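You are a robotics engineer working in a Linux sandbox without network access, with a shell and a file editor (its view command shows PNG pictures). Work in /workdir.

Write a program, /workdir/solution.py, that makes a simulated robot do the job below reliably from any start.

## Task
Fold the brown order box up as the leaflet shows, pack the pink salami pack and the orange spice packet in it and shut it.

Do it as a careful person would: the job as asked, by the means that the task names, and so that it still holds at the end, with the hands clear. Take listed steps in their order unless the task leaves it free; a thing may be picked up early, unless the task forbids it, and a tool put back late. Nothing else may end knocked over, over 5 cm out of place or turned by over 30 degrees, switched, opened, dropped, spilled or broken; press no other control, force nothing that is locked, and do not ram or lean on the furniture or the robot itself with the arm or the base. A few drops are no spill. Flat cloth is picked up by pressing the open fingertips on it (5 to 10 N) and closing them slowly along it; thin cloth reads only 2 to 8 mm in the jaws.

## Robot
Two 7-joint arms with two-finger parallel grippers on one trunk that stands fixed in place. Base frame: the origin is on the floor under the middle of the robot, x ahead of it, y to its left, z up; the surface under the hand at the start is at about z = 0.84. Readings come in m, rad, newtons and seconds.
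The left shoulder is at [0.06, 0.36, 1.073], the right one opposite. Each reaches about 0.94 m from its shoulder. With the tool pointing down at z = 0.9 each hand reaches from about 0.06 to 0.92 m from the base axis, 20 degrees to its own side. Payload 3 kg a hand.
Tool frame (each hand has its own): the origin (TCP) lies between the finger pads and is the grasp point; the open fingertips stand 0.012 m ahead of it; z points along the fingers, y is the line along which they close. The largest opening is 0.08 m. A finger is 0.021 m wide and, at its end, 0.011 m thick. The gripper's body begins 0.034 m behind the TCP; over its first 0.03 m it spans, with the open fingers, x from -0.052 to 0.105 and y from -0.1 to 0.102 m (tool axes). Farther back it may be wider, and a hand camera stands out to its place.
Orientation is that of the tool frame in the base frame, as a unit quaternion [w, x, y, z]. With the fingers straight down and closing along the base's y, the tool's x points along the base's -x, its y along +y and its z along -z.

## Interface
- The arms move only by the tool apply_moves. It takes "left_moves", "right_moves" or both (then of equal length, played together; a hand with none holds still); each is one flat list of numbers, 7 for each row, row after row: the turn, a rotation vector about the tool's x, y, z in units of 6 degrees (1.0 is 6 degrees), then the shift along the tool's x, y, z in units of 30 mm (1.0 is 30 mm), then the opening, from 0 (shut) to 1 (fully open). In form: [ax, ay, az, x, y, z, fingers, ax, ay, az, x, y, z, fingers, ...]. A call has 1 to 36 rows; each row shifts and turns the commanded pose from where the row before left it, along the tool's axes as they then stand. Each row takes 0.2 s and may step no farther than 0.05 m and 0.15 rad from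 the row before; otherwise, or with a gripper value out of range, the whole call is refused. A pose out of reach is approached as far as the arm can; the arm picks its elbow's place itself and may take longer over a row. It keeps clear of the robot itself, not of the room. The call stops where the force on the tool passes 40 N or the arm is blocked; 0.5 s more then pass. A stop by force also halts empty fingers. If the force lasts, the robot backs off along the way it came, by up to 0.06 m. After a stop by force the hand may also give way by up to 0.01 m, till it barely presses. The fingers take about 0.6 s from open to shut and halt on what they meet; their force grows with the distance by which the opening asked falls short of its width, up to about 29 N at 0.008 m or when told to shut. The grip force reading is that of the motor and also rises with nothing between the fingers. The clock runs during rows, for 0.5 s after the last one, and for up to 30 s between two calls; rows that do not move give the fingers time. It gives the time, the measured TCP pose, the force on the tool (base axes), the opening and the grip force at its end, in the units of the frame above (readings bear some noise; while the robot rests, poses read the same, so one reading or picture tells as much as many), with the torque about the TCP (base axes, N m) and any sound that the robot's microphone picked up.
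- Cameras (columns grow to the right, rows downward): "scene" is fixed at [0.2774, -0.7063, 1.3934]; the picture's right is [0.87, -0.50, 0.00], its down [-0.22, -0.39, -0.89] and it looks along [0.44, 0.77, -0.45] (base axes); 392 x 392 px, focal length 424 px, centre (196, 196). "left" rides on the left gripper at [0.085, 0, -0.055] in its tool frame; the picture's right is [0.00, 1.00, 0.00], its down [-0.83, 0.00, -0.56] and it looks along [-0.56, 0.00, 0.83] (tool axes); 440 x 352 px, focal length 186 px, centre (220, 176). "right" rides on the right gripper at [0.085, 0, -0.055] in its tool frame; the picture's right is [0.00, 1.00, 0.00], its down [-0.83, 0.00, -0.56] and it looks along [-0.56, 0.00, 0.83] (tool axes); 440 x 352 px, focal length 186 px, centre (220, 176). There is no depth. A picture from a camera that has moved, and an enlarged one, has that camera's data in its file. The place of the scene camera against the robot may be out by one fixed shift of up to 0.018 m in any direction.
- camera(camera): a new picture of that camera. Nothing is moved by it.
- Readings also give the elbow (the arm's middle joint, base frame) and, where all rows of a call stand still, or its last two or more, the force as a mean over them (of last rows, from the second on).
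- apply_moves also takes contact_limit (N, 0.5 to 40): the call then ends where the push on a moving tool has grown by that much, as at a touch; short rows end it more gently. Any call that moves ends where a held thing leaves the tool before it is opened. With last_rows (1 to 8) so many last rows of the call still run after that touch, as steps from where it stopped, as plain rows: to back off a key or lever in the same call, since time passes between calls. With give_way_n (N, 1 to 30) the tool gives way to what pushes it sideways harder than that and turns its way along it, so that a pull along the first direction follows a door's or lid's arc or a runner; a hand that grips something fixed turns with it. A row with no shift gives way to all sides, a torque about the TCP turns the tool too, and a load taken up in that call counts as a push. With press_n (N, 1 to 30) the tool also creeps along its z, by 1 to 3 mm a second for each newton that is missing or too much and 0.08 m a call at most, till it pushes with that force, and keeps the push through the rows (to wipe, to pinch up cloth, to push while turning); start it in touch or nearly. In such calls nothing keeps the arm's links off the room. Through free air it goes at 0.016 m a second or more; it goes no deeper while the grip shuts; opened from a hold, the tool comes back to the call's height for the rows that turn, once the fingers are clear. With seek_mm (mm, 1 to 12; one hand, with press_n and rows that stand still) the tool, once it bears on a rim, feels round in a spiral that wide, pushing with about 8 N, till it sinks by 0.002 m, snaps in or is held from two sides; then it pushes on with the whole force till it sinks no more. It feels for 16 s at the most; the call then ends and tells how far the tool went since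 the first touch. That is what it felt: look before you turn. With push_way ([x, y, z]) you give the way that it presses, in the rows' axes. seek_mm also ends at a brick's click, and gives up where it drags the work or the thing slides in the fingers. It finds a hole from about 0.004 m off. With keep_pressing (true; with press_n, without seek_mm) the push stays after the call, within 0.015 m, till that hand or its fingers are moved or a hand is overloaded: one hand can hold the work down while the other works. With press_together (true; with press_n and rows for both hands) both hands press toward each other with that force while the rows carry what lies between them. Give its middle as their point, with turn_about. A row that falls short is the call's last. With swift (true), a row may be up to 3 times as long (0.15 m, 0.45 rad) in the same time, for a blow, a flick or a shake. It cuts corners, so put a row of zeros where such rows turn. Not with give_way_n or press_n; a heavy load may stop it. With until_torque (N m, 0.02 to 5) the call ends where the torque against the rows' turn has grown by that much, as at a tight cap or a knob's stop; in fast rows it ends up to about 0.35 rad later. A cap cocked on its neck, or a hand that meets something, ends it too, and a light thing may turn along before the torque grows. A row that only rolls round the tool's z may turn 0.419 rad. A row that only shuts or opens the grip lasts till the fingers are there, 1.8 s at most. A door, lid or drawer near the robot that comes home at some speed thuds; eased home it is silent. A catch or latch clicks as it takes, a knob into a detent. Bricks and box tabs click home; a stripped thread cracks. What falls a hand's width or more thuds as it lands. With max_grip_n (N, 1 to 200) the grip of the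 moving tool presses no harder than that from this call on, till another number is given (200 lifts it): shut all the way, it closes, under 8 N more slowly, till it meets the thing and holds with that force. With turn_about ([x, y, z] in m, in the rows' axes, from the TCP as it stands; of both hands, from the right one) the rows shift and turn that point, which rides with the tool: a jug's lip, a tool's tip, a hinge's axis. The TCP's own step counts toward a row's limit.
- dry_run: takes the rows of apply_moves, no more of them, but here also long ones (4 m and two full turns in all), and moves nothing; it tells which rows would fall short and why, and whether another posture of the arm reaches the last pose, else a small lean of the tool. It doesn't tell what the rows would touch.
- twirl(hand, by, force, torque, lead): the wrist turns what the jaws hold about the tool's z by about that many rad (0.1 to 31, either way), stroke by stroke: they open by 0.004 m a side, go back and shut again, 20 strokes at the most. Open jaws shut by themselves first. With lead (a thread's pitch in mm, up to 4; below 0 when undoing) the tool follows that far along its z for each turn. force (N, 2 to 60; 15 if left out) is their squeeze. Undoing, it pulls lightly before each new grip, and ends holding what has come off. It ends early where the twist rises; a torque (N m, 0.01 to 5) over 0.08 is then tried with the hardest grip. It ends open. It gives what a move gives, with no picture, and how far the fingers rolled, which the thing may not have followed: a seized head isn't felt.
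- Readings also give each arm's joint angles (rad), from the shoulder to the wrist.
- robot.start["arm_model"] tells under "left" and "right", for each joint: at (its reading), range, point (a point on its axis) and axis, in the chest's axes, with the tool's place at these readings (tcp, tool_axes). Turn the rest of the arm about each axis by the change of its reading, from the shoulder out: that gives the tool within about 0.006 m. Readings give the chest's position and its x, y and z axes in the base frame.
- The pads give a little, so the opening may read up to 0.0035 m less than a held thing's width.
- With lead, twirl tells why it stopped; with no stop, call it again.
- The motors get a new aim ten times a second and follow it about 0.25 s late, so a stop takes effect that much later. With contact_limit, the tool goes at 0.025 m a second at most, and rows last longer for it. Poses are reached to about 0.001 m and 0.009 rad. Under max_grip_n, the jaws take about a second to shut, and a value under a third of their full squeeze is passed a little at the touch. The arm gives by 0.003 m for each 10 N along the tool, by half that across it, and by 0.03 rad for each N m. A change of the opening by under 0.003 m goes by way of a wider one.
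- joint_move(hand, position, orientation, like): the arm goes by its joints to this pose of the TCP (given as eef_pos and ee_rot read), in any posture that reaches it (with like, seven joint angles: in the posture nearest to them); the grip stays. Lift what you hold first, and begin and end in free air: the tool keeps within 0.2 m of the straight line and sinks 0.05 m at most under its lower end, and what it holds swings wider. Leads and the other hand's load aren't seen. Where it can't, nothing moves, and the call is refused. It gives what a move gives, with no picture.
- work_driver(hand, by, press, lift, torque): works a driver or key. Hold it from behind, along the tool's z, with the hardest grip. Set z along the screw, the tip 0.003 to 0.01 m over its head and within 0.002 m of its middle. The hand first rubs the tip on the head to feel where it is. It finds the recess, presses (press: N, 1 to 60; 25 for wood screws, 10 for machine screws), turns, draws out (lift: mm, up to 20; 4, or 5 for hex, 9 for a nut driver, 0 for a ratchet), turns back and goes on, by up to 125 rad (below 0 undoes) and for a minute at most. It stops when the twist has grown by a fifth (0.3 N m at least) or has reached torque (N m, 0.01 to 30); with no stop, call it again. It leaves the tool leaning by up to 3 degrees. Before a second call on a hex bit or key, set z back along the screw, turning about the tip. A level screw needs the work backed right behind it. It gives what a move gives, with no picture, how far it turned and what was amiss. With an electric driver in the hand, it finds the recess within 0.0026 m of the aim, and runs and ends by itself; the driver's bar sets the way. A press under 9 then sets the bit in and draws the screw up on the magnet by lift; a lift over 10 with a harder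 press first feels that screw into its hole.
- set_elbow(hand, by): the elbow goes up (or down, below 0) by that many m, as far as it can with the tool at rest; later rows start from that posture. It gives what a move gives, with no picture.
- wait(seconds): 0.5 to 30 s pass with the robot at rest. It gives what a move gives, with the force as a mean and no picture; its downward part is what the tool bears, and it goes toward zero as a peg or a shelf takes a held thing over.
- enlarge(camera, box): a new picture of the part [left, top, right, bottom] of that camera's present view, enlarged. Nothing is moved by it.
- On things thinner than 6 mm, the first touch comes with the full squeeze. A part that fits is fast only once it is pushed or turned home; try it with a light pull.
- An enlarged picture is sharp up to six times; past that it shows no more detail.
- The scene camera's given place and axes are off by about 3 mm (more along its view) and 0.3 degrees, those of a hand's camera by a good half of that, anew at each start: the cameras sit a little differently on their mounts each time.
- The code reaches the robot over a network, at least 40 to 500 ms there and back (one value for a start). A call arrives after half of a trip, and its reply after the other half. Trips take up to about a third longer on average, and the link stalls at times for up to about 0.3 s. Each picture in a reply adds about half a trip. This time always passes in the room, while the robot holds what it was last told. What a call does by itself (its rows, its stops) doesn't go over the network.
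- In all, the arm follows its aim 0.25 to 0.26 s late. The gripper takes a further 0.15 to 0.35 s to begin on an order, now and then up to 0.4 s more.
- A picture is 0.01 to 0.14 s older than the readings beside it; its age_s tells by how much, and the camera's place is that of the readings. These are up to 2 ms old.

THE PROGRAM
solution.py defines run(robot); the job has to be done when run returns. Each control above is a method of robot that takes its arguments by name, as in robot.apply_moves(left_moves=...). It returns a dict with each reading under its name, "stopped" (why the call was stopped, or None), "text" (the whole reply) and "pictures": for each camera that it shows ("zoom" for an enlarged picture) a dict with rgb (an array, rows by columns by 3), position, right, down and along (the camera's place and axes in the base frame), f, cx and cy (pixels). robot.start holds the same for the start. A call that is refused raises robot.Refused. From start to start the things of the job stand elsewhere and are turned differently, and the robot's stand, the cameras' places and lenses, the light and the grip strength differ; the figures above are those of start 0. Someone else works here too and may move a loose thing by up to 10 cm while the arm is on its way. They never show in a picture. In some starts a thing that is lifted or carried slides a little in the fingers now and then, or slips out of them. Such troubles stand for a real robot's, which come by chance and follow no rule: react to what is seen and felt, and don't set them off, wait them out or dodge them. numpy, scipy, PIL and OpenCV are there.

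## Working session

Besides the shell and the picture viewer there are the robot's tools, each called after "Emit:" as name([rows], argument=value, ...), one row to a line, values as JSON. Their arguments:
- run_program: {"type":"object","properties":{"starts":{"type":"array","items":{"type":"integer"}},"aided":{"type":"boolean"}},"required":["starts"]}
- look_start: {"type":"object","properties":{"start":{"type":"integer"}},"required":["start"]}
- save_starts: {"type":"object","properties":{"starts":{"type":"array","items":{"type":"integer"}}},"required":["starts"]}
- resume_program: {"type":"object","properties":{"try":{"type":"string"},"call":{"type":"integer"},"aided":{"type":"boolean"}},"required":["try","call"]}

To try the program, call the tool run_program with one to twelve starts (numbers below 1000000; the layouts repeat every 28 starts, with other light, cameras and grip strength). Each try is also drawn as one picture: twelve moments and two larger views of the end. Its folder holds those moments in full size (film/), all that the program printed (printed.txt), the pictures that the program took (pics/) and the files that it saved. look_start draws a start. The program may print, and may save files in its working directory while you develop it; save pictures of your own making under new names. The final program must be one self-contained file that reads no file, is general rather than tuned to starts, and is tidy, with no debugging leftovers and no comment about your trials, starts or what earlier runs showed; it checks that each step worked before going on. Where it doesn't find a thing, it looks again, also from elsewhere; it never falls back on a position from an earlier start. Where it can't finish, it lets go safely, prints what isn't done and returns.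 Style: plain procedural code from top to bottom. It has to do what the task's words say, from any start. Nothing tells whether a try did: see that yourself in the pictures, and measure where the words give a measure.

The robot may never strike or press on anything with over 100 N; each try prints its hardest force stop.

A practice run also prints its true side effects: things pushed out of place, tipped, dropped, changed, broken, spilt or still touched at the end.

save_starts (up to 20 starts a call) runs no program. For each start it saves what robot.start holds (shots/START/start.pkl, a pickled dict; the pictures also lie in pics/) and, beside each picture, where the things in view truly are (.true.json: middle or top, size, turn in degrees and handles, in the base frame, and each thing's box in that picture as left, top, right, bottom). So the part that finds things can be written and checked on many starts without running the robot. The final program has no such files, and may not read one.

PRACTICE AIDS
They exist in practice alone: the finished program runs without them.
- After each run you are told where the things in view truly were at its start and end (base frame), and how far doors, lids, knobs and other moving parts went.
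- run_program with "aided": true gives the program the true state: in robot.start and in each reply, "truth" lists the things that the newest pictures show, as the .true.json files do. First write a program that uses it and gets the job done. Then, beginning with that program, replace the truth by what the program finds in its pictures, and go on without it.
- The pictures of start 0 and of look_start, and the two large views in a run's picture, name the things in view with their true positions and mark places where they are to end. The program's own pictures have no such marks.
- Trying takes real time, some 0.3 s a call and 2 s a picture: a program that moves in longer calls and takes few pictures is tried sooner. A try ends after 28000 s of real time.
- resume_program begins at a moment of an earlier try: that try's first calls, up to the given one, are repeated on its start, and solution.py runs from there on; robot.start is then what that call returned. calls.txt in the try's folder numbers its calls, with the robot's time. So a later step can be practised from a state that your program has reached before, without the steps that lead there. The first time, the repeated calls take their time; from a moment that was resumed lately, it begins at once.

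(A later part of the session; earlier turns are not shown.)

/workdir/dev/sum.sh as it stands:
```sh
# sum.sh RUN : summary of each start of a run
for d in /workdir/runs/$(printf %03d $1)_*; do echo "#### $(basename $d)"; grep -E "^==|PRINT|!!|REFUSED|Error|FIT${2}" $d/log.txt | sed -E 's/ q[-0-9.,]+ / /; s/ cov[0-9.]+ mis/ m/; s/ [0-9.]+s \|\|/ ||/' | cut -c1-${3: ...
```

```bash
cd /workdir/dev; ls; ls ../runs | tail -20; nproc
```

```text
arm.py
build.py
chk.py
e.py
e2.py
e_back.py
e_ear.py
e_roll.py
fitlib.py
hook.py
l.sh
last.sh
lay.py
lib0.py
mk.sh
mont.py
p1_model.py
p2_vision.py
p3_motion.py
p4_steps.py
p5_lid.py
rect.py
sec.sh
steps.py
sub.py
sum.sh
t.py
t_fit.py
t_pack.py
t_plan.py
t_vis.py
tl.sh
top.py
two.py
x_barrier.py
059_start7
059_start8
060_start14
061_start0
061_start14
061_start22
061_start23
061_start8
062_start0
062_start14
062_start22
062_start23
062_start3
062_start8
063_start0
063_start14
063_start22
063_start23
063_start7
063_start8
2
```

```bash
cd /workdir/dev; cat hook.py; cat chk.py; cat arm.py | head -70
```

```text
# ================= dev hook =================
import pickle, base64, sys, time, traceback, zlib
np.set_printoptions(precision=1, suppress=True, linewidth=220)
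TR = {}
DEV = dict(n=0, fits=0, t0=time.time(), clock=0)
def log(*a):
    with open('log.txt', 'a') as f: print(*a, file=f)
def short(name):
    if isinstance(name, str): return {'front wall': 'FW', 'back wall': 'BW', 'lid': 'L', 'tuck': 'TF'}.get(name, name)
    return 'LR'[name[1] > 0] + {'front ear': 'FE', 'back ear': 'BE', 'wing': 'W', 'outer wall': 'OW', 'wall top': 'WT', 'inner wall': 'IW'}[name[0]]
def true_name(name):
    if isinstance(name, str): return {'tuck': 'tuck flap'}.get(name, name)
    return NAME[name[1]] + ' ' + {'wing': 'lid wing'}.get(name[0], name[0])
def true_state():
    out = {}
    b = TR.get('brown order box')
    if b and not b.get('old'):
        c = np.array(b['centre'][:2]) * 1000; a = b['yaw']; P = [c]
        for n, l in {'front wall': (0, -46.4), 'back wall': (0, 46.4), 'left outer wall': (-88.3, 0), 'right outer wall': (88.3, 0)}.items():
            if n in TR and not TR[n].get('old'): P.append(np.array(TR[n]['pivot'][:2]) * 1000 - rot_z(a)[:2, :2] @ l)
        c = np.mean(P, 0); out.update(x=c[0], y=c[1], yaw=a, tilt=b.get('tilt'))
    for name in CREASES:
        t = TR.get(true_name(name))
        if t and not t.get('old') and 'now' in t: out[name] = t['now']
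    return out
def angles_text(s, skip_done=True):
    return ' '.join(f'{short(n)}={s[n]:.0f}' for n in CREASES if n in s and abs(s[n]) > 0.9 and not (skip_done and n in done and abs(s[n] - 90) < 4))
def true_text():
    s = true_state(); text = angles_text(s)
    if 'x' in s:
        d = to_box(np.array([s['x'], s['y'], 840]))
        text += f" | box {d[0]:.0f},{d[1]:.0f},{(s['yaw'] - state['yaw'] + 180) % 360 - 180:.0f}" + (f" tilt {s['tilt']}" if s['tilt'] else '')
    for n in ('pink salami pack', 'orange spice packet'):
        if n in TR and not TR[n].get('old'):
            d = to_box(np.array(TR[n]['centre']) * 1000)
            if abs(d[0]) < 150 and abs(d[1]) < 150: text += f" | {n.split()[1]} {d} {(TR[n]['yaw'] - state['yaw'] + 90) % 180 - 90:.0f} t{TR[n].get('tilt')}"
    return text
class Proxy:
    def __init__(self, robot):
        self.robot, self.start, self.Refused = robot, robot.start, robot.Refused
        self.take(robot.start)
    def take(self, r):
        if 'truth' in r:
            tt = r['truth']; tt = tt['things'] if isinstance(tt, dict) else tt
            for t in TR.values(): t['old'] = True
            for t in tt: TR[t['name'].replace('brown order box ', '')] = dict(t)
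        DEV['clock'] = r.get('clock') or DEV['clock']
    def peek(self):
        if 'truth' in self.start:
            DEV['n'] += 1; self.take(self.robot.camera(camera='scene'))
    def __getattr__(self, method):
        def call(**k):
            try: r = getattr(self.robot, method)(**k)
            except self.Refused as e:
                DEV['n'] += 1; log('  REFUSED', method, str(e)[:300]); raise
            DEV['n'] += 1; self.take(r)
            if method in ('apply_moves', 'joint_move'):
                hand = LEFT if 'left_moves' in k or k.get('hand') == 'left' else RIGHT
                n = DEV['n']
                if TRACE: self.peek()
                f = [s for s in traceback.extract_stack() if s.name not in ('call', 'move', 'push', 'grip', 'push_till_felt', 'sink_to')][-1]
                q = r[NAME[hand] + '_ee_rot']; axes = Rotation.from_quat([q[1], q[2], q[3], q[0]]).as_matrix()
                tip = to_box(np.array(r[NAME[hand] + '_eef_pos']) * 1000 + 12 * axes[:, 2])
                F = np.array(r.get(NAME[hand] + '_mean force', r[NAME[hand] + '_ft_force'])) @ rot_z(state['yaw'])
                ex = [l.replace("hand out of reach, approached as far as the arm can", "OOR")[:170] for l in r['text'].split('\n') if l.strip() and not l.startswith(('left_', 'right_', 'chest', 'clock', 'taken')) and 'force on the tool changed' not in l and 'times;' not in l and 'stops so far' not in l and 'joints allow' not in l]
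                log(f" {n} {f.name}:{f.lineno} {NAME[hand][0].upper()} {tip[0]:.0f},{tip[1]:.0f},{tip[2]:.1f} F{F[0]:.0f},{F[1]:.0f},{F[2]:.0f} w{r[NAME[hand] + '_gripper_width'] * 1000:.1f}",
                    ('q' + ','.join(f'{x:.1f}' for x in r[NAME[hand] + '_joint angles'])) if JOINTS else '', '|', true_text() if TRACE else '', *(['!!', ex] if ex else []))
            return r
        return call
_make_view = make_view
def make_view(picture, hand):
    view = _make_view(picture, hand)
    view['raw'] = {k: (np.array(picture[k]) if k != 'rgb' else np.array(picture['rgb'], np.uint8)) for k in ('rgb', 'position', 'right', 'down', 'along', 'f', 'cx', 'cy')}
    return view
_fit_box = fit_box
def fit_box(views, *args, **kw):
    DEV['fits'] += 1; before = dict(state); DEV['robot'].peek(); true = true_state(); t0 = time.time()
    try: _fit_box(views, *args, **kw)
    finally:
        pickle.dump(dict(views=[(v['raw'], v['hand']) for v in views], args=args, kw=kw, before=before, after=dict(state), true=true, scene=dict(scene), done=set(done), step=DEV.get('step'), reading=dict(reading)),
                    open(f"fit{DEV['fits']:03d}.pkl", 'wb'))
        err = ''
        if 'x' in true: err = f"err {state['x'] - true['x']:.1f},{state['y'] - true['y']:.1f},{(state['yaw'] - true['yaw'] + 180) % 360 - 180:.1f} "
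        err += ' '.join(f'{short(n)}{state[n] - true[n]:+.0f}' for n in CREASES if n in true and abs(state[n] - true[n]) > 2.5 and n not in done)
        log(f" FIT{DEV['fits']} {''.join(NAME[v['hand']][0] for v in views)} {state['x']:.0f},{state['y']:.0f},{state['yaw']:.1f} {angles_text(state)} cov{covered(views):.2f} mis{mismatch(views, state):.2f} {time.time() - t0:.1f}s || {err}")
_attempt = attempt
def attempt(robot, step):
    DEV['step'] = step.__name__
    log(f"== {step.__name__} call {DEV['n']} t={DEV['clock']} real {time.time() - DEV['t0']:.0f}s")
    pickle.dump(dict(state=state, scene=scene, aim=aim, done=done, sounds=sounds, reading=reading, n=DEV['n'], fits=DEV['fits']), open(f'at_{step.__name__}.pkl', 'wb'))
    if step.__name__ == STOP_AT: return False
    ok = _attempt(robot, step)
    if step.__name__ in ('survey', 'calibrate'):
        log('  scene', {k: np.round(v, 1).tolist() for k, v in scene.items()}, 'mount', np.round([state['mount', h, k] for h in BOTH for k in range(6)], 2).tolist(), 'blur %.2f' % state['blur'])
    return ok
_print = print
def print(*a, **k):
    if not k: log('PRINT', *a)
    _print(*a, **k)
_let_go = let_go
def let_go(robot):
    if NO_RETRY: raise SystemExit
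    _let_go(robot)
_run = run
_begin = begin
def begin(robot):
    _begin(robot)
    if RESUME:
        saved = pickle.loads(zlib.decompress(base64.b64decode(RESUME[1])))
        state.update(saved['state']); scene.update(saved['scene']); aim.update(saved['aim']); done.update(saved['done']); sounds.extend(saved['sounds'])
        for h in BOTH:
            if h not in reading: reading[h] = saved['reading'][h]
        DEV.update(n=saved['n'], fits=saved['fits'])
        STEPS[:] = STEPS[[s.__name__ for s in STEPS].index(RESUME[0]):]
def run(robot):
    DEV['robot'] = proxy = Proxy(robot)
    if RESUME and 'left_eef_pos' not in robot.start:
        saved = pickle.loads(zlib.decompress(base64.b64decode(RESUME[1]))); reading.update(saved['reading'])
    try: _run(proxy)
    except SystemExit: pass
    except Exception:
        log(traceback.format_exc()); raise
    log(f"== end call {DEV['n']} t={DEV['clock']} real {time.time() - DEV['t0']:.0f}s")
from arm import *
exec(open('/workdir/dev/lib0.py').read())
import cv2
def poly(pts,step=4):
    pts=np.array(pts,float);lo,hi=pts.min(0),pts.max(0)
    g=np.stack(np.meshgrid(np.arange(lo[0],hi[0],step),np.arange(lo[1],hi[1],step)),-1).reshape(-1,2)
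    g=[p for p in g if cv2.pointPolygonTest(pts.astype('f4'),tuple(p),False)>0]
    for a,b in zip(pts,np.roll(pts,-1,0)): g+=list(np.linspace(a,b,int(np.linalg.norm(b-a)/2)+2))
    g=np.array(g);return np.c_[g,np.full(len(g),1.5)]
rect=lambda u0,u1,v0,v1:[(u0,v0),(u1,v0),(u1,v1),(u0,v1)]
EAR=[(85,49.5),(124,49.5),(127.5,53),(127.5,88.5),(102,103.5),(85,104.5)]
WING=[(77,109),(90,112),(100,117),(110,125),(120,136),(128,147),(128,172),(77,190)]
PAN={'base':(None,None,None,poly(rect(-88,88,-46,46))),
 'FW':('base',(0,-46.4),(-1,0),poly(rect(-85,85,-107.5,-46.4))),'BW':('base',(0,46.4),(1,0),poly(rect(-85,85,46.4,107.3))),
 'LID':('BW',(0,107.3),(1,0),poly(rect(-77,77,107.3,197))),'TF':('LID',(0,197),(1,0),poly([(-72,197),(72,197),(72,232),(66,245),(52,251),(-52,251),(-66,245),(-72,232)]))}
for n,s_ in (('L',-1),('R',1)):
    m=lambda P,t=1:poly([(s_*u,t*v) for u,v in P])
    PAN[n+'FE']=('FW',(s_*84.9,0),(0,-s_),m(EAR,-1));PAN[n+'BE']=('BW',(s_*84.9,0),(0,-s_),m(EAR));PAN[n+'LW']=('LID',(s_*77,0),(0,-s_),m(WING))
    PAN[n+'OW']=('base',(s_*88.3,0),(0,-s_),m(rect(88.3,149.3,-48,48)));PAN[n+'WT']=(n+'OW',(s_*149.3,0),(0,-s_),m(rect(149.3,156.1,-44,44)));PAN[n+'IW']=(n+'WT',(s_*156.1,0),(0,-s_),m(rect(156.1,216,-43,43)))
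def card(A):
    T={};out={}
    for n,(par,pv,ax,P) in PAN.items():
        if par is None: R,t=np.eye(3),np.zeros(3)
        else:
            r=Rot.from_rotvec(np.r_[ax,0]*np.radians(A.get(n,0))).as_matrix();p=np.r_[pv,1.5];R0,t0=T[par];R,t=R0@r,t0+R0@(p-r@p)
        T[n]=(R,t);out[n]=P@R.T+t
    return out
def parts(g):
    w=g*40;o={'body':(-22,22,-102,102,46,120),'bulge':(-31,31,-35,35,70,120),'block':(-52,-30,-25,25,52,95),'cam':(72,110,-15,15,60,97),'stalk':(30,80,-5,5,78,110),'wrist':(-44,44,-44,44,120,280)}
    for s_,n in ((1,'+'),(-1,'-')):
        f=lambda a,b:tuple(sorted((s_*(w+a),s_*(w+b))))
        o['pad'+n]=(-9,9,*f(0,14),0,19);o['mid'+n]=(-10,10,*f(8,21),19,31);o['up'+n]=(-10,10,*f(13,26),31,46)
    return o
def local(P,ps):
    q=(P-L(ps[0]))@(B['R'].T@ps[1]);return np.c_[q[:,:2],12-q[:,2]]
def bdist(q,b):
    b=np.array(b).reshape(3,2);d=np.maximum(b[:,0]-q,q-b[:,1]);return (np.linalg.norm(np.maximum(d,0),axis=1)+np.minimum(d.max(1),0)).min()
def surf(ps):
    o={}
    for n,b in parts(ps[2]).items():
        g=np.stack(np.meshgrid(*[np.linspace(b[2*i],b[2*i+1],int((b[2*i+1]-b[2*i])/9)+2) for i in range(3)]),-1).reshape(-1,3)
        o[n]=np.c_[g[:,:2],12-g[:,2]]@(B['R'].T@ps[1]).T+L(ps[0])
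    return o
def near(ps,pts,lim=10,skip=()):
    out=[]
    for n,P in pts.items():
        q=local(P,ps)
        d=sorted((bdist(q,b),k) for k,b in parts(ps[2]).items())
        out+=[(round(x),k,n) for x,k in d[:2] if x<lim and n not in skip]
    return ' '.join(f'{k}/{n}={x}' for x,k,n in sorted(out)[:6])
Q={h:AM[h]['at'] for h in AM}
def check(tag,A,**H):
    s=tag+': ';pts=card(A)
    for h,ps in H.items():
        q=AM[h]['at'];p0,R0,_,_=fk(h,q)
        for b in line((p0,R0,0),ps,step=0.05,turn=0.2): q,e=ik(h,b[0],b[1],q,8)
        q,e=ik(h,ps[0],ps[1],q);Q[h]=q
        low=min((P[:,2].min(),k) for k,P in surf(ps).items() if k[:3] not in('pad','mid'))
        s+=f"{h[0].upper()}[{'OK' if e<1e-3 else 'FAR%.0f'%(e*1000)} j4={q[3]:.2f} j6={q[5]:.2f} low {low[1]} {low[0]:.0f} | {near(ps,pts)}] "
    if len(H)==2: s+='arms %.0f hands %s'%(gap(Q['left'],Q['right'])[0],near(H['left'],surf(H['right']),30)[:40])
    print(s)
def frame(x,y,a): B['c']=np.array([x,y,.84]);B['R']=Rz(a)
import numpy as np,pickle
from scipy.spatial.transform import Rotation as Rot
s=pickle.load(open('/workdir/shots/14/start.pkl','rb'));AM=s['arm_model'];CH=np.array(s['chest position'])
def fk(h,q):
    m=AM[h];R=np.eye(3);t=CH.copy();P=[];A=[]
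    for i in range(7):
        p=np.array(m['point'][i]);a=np.array(m['axis'][i]);a=a/np.linalg.norm(a)
        P.append(R@p+t);A.append(R@a)
        r=Rot.from_rotvec(a*(q[i]-m['at'][i])).as_matrix()
        t=t+R@(p-r@p);R=R@r
    return R@np.array(m['tcp'])+t,R@np.array(m['tool_axes']).T,np.array(P),np.array(A)
def ik(h,p,R,q0,it=60):
    q=np.array(q0,float);lim=np.array(AM[h]['range'])
    for k in range(it):
        tp,tR,P,A=fk(h,q)
        e=np.r_[p-tp,0.3*Rot.from_matrix(R@tR.T).as_rotvec()]
        if np.linalg.norm(e)<2e-4: break
        J=np.r_[np.cross(A,tp-P).T,0.3*A.T]
        n=np.linalg.norm(e); e=e*min(1,0.05/n)
        q=np.clip(q+J.T@np.linalg.solve(J@J.T+1e-4*np.eye(6),e),lim[:,0],lim[:,1])
    tp,tR,P,A=fk(h,q)
    return q,np.linalg.norm(np.r_[p-tp,0.3*Rot.from_matrix(R@tR.T).as_rotvec()])
def spheres(h,q):
    tp,tR,P,A=fk(h,q);out=[]
    f=A[4]*np.sign(A[4]@(P[4]-P[3]));b=A[5]*(1 if h=='right' else -1);z=tR[:,2]
    def cap(a,c,r,name):
        for t in np.linspace(0,1,max(2,int(np.linalg.norm(c-a)/0.015))): out.append((*(a+(c-a)*t),r,name))
    cap(P[3]-.06*A[3],P[3]+.06*A[3],.06,4);cap(P[4]-.31*f,P[4]-.21*f,.06,5)
    cap(P[4]-.2*f+.07*b,P[4]-.04*f+.08*b,.03,5.5);cap(P[4]+.07*b,P[4]+.071*b,.05,5.7)
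    cap(P[4]-.01*b,P[4]+.05*b,.05,6);cap(tp-.26*z,tp-.14*z,.045,7)
    return np.array(out)
def gap(ql,qr):
    a=spheres('left',ql);b=spheres('right',qr)
    d=np.linalg.norm(a[:,None,:3]-b[None,:,:3],axis=2)-a[:,None,3]-b[None,:,3]
    i,j=np.unravel_index(d.argmin(),d.shape);return d[i,j]*1000,a[i,4],b[j,4]
```

```bash
cd /workdir/dev; sh sum.sh 63 X 170 | head -120; ls ../runs/063_start14
```

```text
#### 063_start0
== survey call 0 t=0 real 0s
== lay_blank_ready call 44 t=50.7 real 89s
== calibrate call 116 t=131.2 real 273s
== raise_back_wall call 142 t=161.1 real 323s
== fold_front_wall call 217 t=239.1 real 511s
== build_right_side call 275 t=302.5 real 661s
 406 click_home:1045 R 85,-11,24.0 F2,-0,10 w9.5 | FW=82 BW=88 L=8 TF=4 ROW=90 RWT=80 RIW=100 | box 0,0,-1 !! ['heard: click']
== open_lid_wide call 427 t=457.0 real 1216s
== build_left_side call 452 t=484.2 real 1288s
PRINT build_left_side: the side wall did not come up
 584 raise_side:1012 L -191,-19,37.2 F1,1,-1 w79.5 | FW=88 BW=82 LFE=86 LBE=71 LOW=13 LWT=75 LIW=8 | box 3,1,-1 !! ['stopped in row 7 (left hand): the force on the tool p
PRINT build_left_side: the inner wall did not roll in
PRINT build_left_side: the inner wall did not roll in
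PRINT Not done: build left side, prepare right wing, prepare left wing, prepare tuck, pack salami, pack spice, shut lid
== end call 666 t=695.4 real 2206s
#### 063_start14
== survey call 0 t=0 real 0s
== lay_blank_ready call 44 t=48.8 real 93s
== calibrate call 96 t=105.8 real 211s
== raise_back_wall call 120 t=131.4 real 260s
== fold_front_wall call 197 t=209.9 real 441s
== build_right_side call 255 t=274.5 real 578s
 376 click_home:1045 R 84,-12,24.0 F3,-2,10 w9.3 | FW=82 BW=87 L=9 TF=4 ROW=90 RWT=81 RIW=99 | box -1,-0,-0 !! ['heard: click']
== open_lid_wide call 397 t=417.4 real 1072s
== build_left_side call 420 t=440.2 real 1135s
 509 click_home:1045 L -84,-11,24.5 F2,-2,10 w9.4 | FW=87 BW=82 LOW=90 LWT=81 LIW=100 | box 1,-1,0 !! ['heard: click']
== prepare_right_wing call 530 t=548.5 real 1623s
== prepare_left_wing call 573 t=591.7 real 1825s
PRINT prepare_left_wing: the left hand did not get hold of the wing
PRINT prepare_left_wing: the left hand did not get hold of the wing
PRINT prepare_left_wing: the left hand did not get hold of the wing
PRINT Not done: prepare left wing, prepare tuck, pack salami, pack spice, shut lid
== end call 701 t=705.5 real 2139s
#### 063_start22
== survey call 0 t=0 real 0s
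== lay_blank_ready call 44 t=63.5 real 111s
== calibrate call 114 t=160.5 real 307s
== raise_back_wall call 142 t=201.3 real 372s
 179 hold_base:787 R 61,6,7.4 F1,0,1 w4.5 | BW=11 | box 2,-6,1 !! ['stopped in row 7 (right hand): the force on the tool passed its limit at 40 N (the readings are from a
PRINT raise_back_wall: the left hand did not get hold of the tuck
 207 let_go:1415 R 70,-6,172.0 F1,0,-0 w20.2 | BW=11 | box 1,-4,1 tilt 11 !! ['stopped in row 9 (left hand): the force on the tool passed its limit at 56 N (the readings 
PRINT while letting go: the right hand was stopped: stopped in row 9 (left hand): the force on the tool passed its limit at 56 N (the readings are from after the stop) (h
 254 hold_base:787 R 62,7,7.3 F-0,-0,1 w3.3 | BW=10 | box 2,-6,0 !! ['stopped in row 7 (right hand): the force on the tool passed its limit at 40 N (the readings are from
== fold_front_wall call 296 t=396.4 real 814s
== build_right_side call 354 t=476.7 real 993s
 487 click_home:1045 R 84,-13,24.1 F1,-1,9 w9.3 | FW=85 BW=87 L=10 TF=3 ROW=90 RWT=81 RIW=99 | box -2,3,0 !! ['heard: click']
== open_lid_wide call 508 t=677.7 real 1777s
== build_left_side call 531 t=707.6 real 1895s
 618 click_home:1045 L -84,-12,22.8 F-1,-1,9 w9.5 | FW=87 BW=84 LOW=90 LWT=80 LIW=100 | box 1,-2,0 !! ['heard: click']
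== prepare_right_wing call 639 t=854.9 real 2436s
 660 fold_wing:1206 R 18,94,104.2 F1,-0,1 w56.1 | FW=87 BW=84 L=-58 TF=-1 RW=164 | box -0,1,0 !! ['right OOR: row 6 (row 6: the arm would meet the other arm; short by 0.0
PRINT prepare_right_wing: the right hand cannot reach its place
 672 let_go:1415 R 38,90,197.6 F1,-0,1 w71.9 | FW=87 BW=84 L=-33 RW=94 | box -6,5,12 tilt 60 !! ['stopped in row 6 (left hand): the force on the tool passed its limit at 
 685 take_side_wall:1141 L -96,-17,97.8 F-1,-0,3 w23.2 | FW=91 BW=84 L=-32 RW=94 | box -5,-30,-17 tilt 61 !! ['stopped in row 20 (left hand): the force on the tool passed
 705 fold_wing:1197 R 174,21,150.7 F0,0,1 w80.0 | FW=91 BW=84 L=-29 RW=94 | box 5,-35,0 tilt 64 !! ['right OOR: row 8 (row 8: the arm is stretched; short by 0.036 m and 0
PRINT prepare_right_wing: the right hand cannot reach its place
 717 let_go:1415 R 202,21,199.5 F-1,-0,-1 w80.0 | FW=91 BW=84 L=-29 RW=94 | box 5,-35,0 tilt 64 !! ['right OOR: row 4 (row 4: the arm is stretched; short by 0.022 m and 0
 726 take_side_wall:1141 L -84,-1,109.1 F0,1,5 w24.0 | FW=91 BW=85 L=-24 RW=94 | box 1,-32,-1 tilt 68 !! ['stopped in row 16 (left hand): the force on the tool passed its
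PRINT prepare_right_wing: the left hand was stopped: stopped in row 16 (left hand): the force on the tool passed its limit at 46 N (the readings are from after the stop);
PRINT Not done: prepare right wing, prepare left wing, prepare tuck, pack salami, pack spice, shut lid
== end call 739 t=983.7 real 2854s
#### 063_start23
== survey call 0 t=0 real 0s
== lay_blank_ready call 47 t=56.1 real 95s
== calibrate call 101 t=116.0 real 239s
== raise_back_wall call 127 t=146.0 real 297s
 178 fold_back_wall:850 R 60,8,7.7 F-1,-1,3 w5.1 | BW=92 L=8 TF=5 LW=1 | box -1,-3,-0 !! ['stopped in row 1 (left hand): the arm was blocked (hand on the other arm); the 
PRINT raise_back_wall: the right hand was stopped: stopped in row 1 (left hand): the arm was blocked (hand on the other arm); the commanded pose is now the measured one
 190 let_go:1415 R 69,-11,172.7 F2,-1,-1 w20.4 | BW=45 TF=1 LW=1 | box -1,-3,1 !! ['right OOR: row 9 (row 9: the arm would meet the other arm; short by 0.007 m and 0.0 ra
PRINT while letting go: the right hand was stopped: stopped in row 9 (left hand): the force on the tool passed its limit at 55 N (the readings are from after the stop) (h
== fold_front_wall call 253 t=275.1 real 591s
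== build_right_side call 311 t=341.9 real 765s
 444 click_home:1045 R 85,-11,23.4 F-1,-0,9 w9.5 | FW=82 BW=88 L=8 TF=3 LBE=-1 LW=1 ROW=90 RWT=82 RIW=99 | box 0,0,-0 !! ['heard: click']
== open_lid_wide call 465 t=500.2 real 1337s
 470 open_lid_wide:1156 L -46,182,134.3 F1,-1,2 w55.7 | FW=82 BW=82 L=-47 TF=-3 LBE=-1 LW=1 | box -1,2,-0 !! ['left OOR: row 3 (row 3: the arm is stretched; short by 0.00
PRINT open_lid_wide: the left hand cannot reach its place
 476 let_go:1415 L -62,180,170.4 F-1,-0,1 w71.9 | FW=82 BW=82 L=-32 TF=-2 LFE=-10 LW=1 | box -1,2,-0 !! ['left OOR: row 3 (row 3: the arm is stretched; short by 0.025 m a
 509 open_lid_wide:1156 L -45,180,132.6 F-1,-1,1 w56.0 | FW=83 BW=82 L=-47 TF=-2 LBE=-1 LW=1 | box -3,4,-0 !! ['left OOR: row 3 (row 3: the arm is stretched; short by 0.0
PRINT open_lid_wide: the left hand cannot reach its place
 515 let_go:1415 L -55,179,159.9 F-1,0,0 w72.1 | FW=82 BW=82 L=-34 TF=-2 LBE=-1 LW=1 | box -3,4,-0 !! ['left OOR: row 2 (row 2: the arm is stretched; short by 0.011 m and
 548 open_lid_wide:1156 L -45,176,136.5 F-1,0,2 w56.0 | FW=82 BW=82 L=-45 TF=-2 LBE=-1 LW=1 | box -2,3,-0 !! ['left OOR: row 2 (row 2: the arm is stretched; short by 0.00
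PRINT open_lid_wide: the left hand cannot reach its place
 554 let_go:1415 L -54,176,155.1 F0,0,0 w72.2 | FW=82 BW=82 L=-35 TF=-2 | box -2,3,-0 !! ['left OOR: row 2 (row 2: the arm is stretched; short by 0.02 m and 0.0 rad)']
PRINT Not done: open lid wide, build left side, prepare right wing, prepare left wing, prepare tuck, pack salami, pack spice, shut lid
== end call 561 t=598.0 real 1696s
#### 063_start7
== survey call 0 t=0 real 0s
== lay_blank_ready call 50 t=54.9 real 112s
== calibrate call 120 t=128.6 real 263s
== raise_back_wall call 146 t=157.8 real 313s
 179 hold_base:787 R 60,6,7.5 F1,0,1 w3.7 | BW=10 | box 0,-5,-0 !! ['stopped in row 7 (right hand): the force on the tool passed its limit at 40 N (the readings are from 
== fold_front_wall call 221 t=235.6 real 487s
== build_right_side call 279 t=300.9 real 641s
 410 click_home:1045 R 84,-12,23.5 F1,0,9 w9.8 | FW=83 BW=87 L=9 TF=4 LBE=-1 ROW=90 RWT=82 RIW=99 | box -2,0,-1 !! ['heard: click']
== open_lid_wide call 431 t=460.6 real 1199s
== build_left_side call 454 t=485.4 real 1261s
 541 click_home:1045 L -85,-10,21.6 F2,-0,8 w9.6 | FW=87 BW=83 LOW=90 LWT=82 LIW=99 | box 0,-2,0 !! ['heard: click']
== prepare_right_wing call 562 t=598.1 real 1836s
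== prepare_left_wing call 605 t=644.4 real 1980s
PRINT prepare_left_wing: the left hand did not get hold of the wing
PRINT prepare_left_wing: the left hand did not get hold of the wing
PRINT prepare_left_wing: the left hand did not get hold of the wing
PRINT Not done: prepare left wing, prepare tuck, pack salami, pack spice, shut lid
== end call 733 t=762.3 real 2284s
#### 063_start8
== survey call 0 t=0 real 0s
== lay_blank_ready call 44 t=63.2 real 109s
== calibrate call 124 t=180.4 real 340s
== raise_back_wall call 150 t=217.9 real 397s
== fold_front_wall call 223 t=313.6 real 605s
 263 fold_front_wall:929 L -35,-8,33.3 F-1,-1,8 w2.9 | FW=139 BW=67 L=4 LFE=-8 LBE=-1 RFE=-8 RBE=-1 RWT=1 | box -0,13,-4 !! ['stopped in row 6 (left hand): the force on t
== build_right_side call 283 t=393.3 real 801s
 414 click_home:1045 R 85,-11,23.2 F-1,-0,9 w9.6 | FW=84 BW=87 L=9 TF=4 LBE=-1 ROW=90 RWT=83 RIW=97 | box 0,1,-1 !! ['heard: click']
== open_lid_wide call 435 t=588.3 real 1495s
== build_left_side call 458 t=619.1 real 1621s
PRINT build_left_side: the side wall did not come up
PRINT build_left_side: the inner wall did not roll in
PRINT build_left_side: the inner wall did not roll in
PRINT Not done: build left side, prepare right wing, prepare left wing, prepare tuck, pack salami, pack spice, shut lid
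at_build_left_side.pkl
at_build_right_side.pkl
at_calibrate.pkl
at_fold_front_wall.pkl
at_lay_blank_ready.pkl
at_open_lid_wide.pkl
at_prepare_left_wing.pkl
at_prepare_right_wing.pkl
at_raise_back_wall.pkl
at_survey.pkl
calls.txt
film
film.png
fit001.pkl
fit002.pkl
fit003.pkl
fit004.pkl
fit005.pkl
fit006.pkl
fit007.pkl
fit008.pkl
fit009.pkl
fit010.pkl
fit011.pkl
fit012.pkl
fit013.pkl
fit014.pkl
fit015.pkl
fit016.pkl
fit017.pkl
fit018.pkl
fit019.pkl
fit020.pkl
fit021.pkl
fit022.pkl
fit023.pkl
fit024.pkl
fit025.pkl
fit026.pkl
log.txt
pics
printed.txt
solution.py
```

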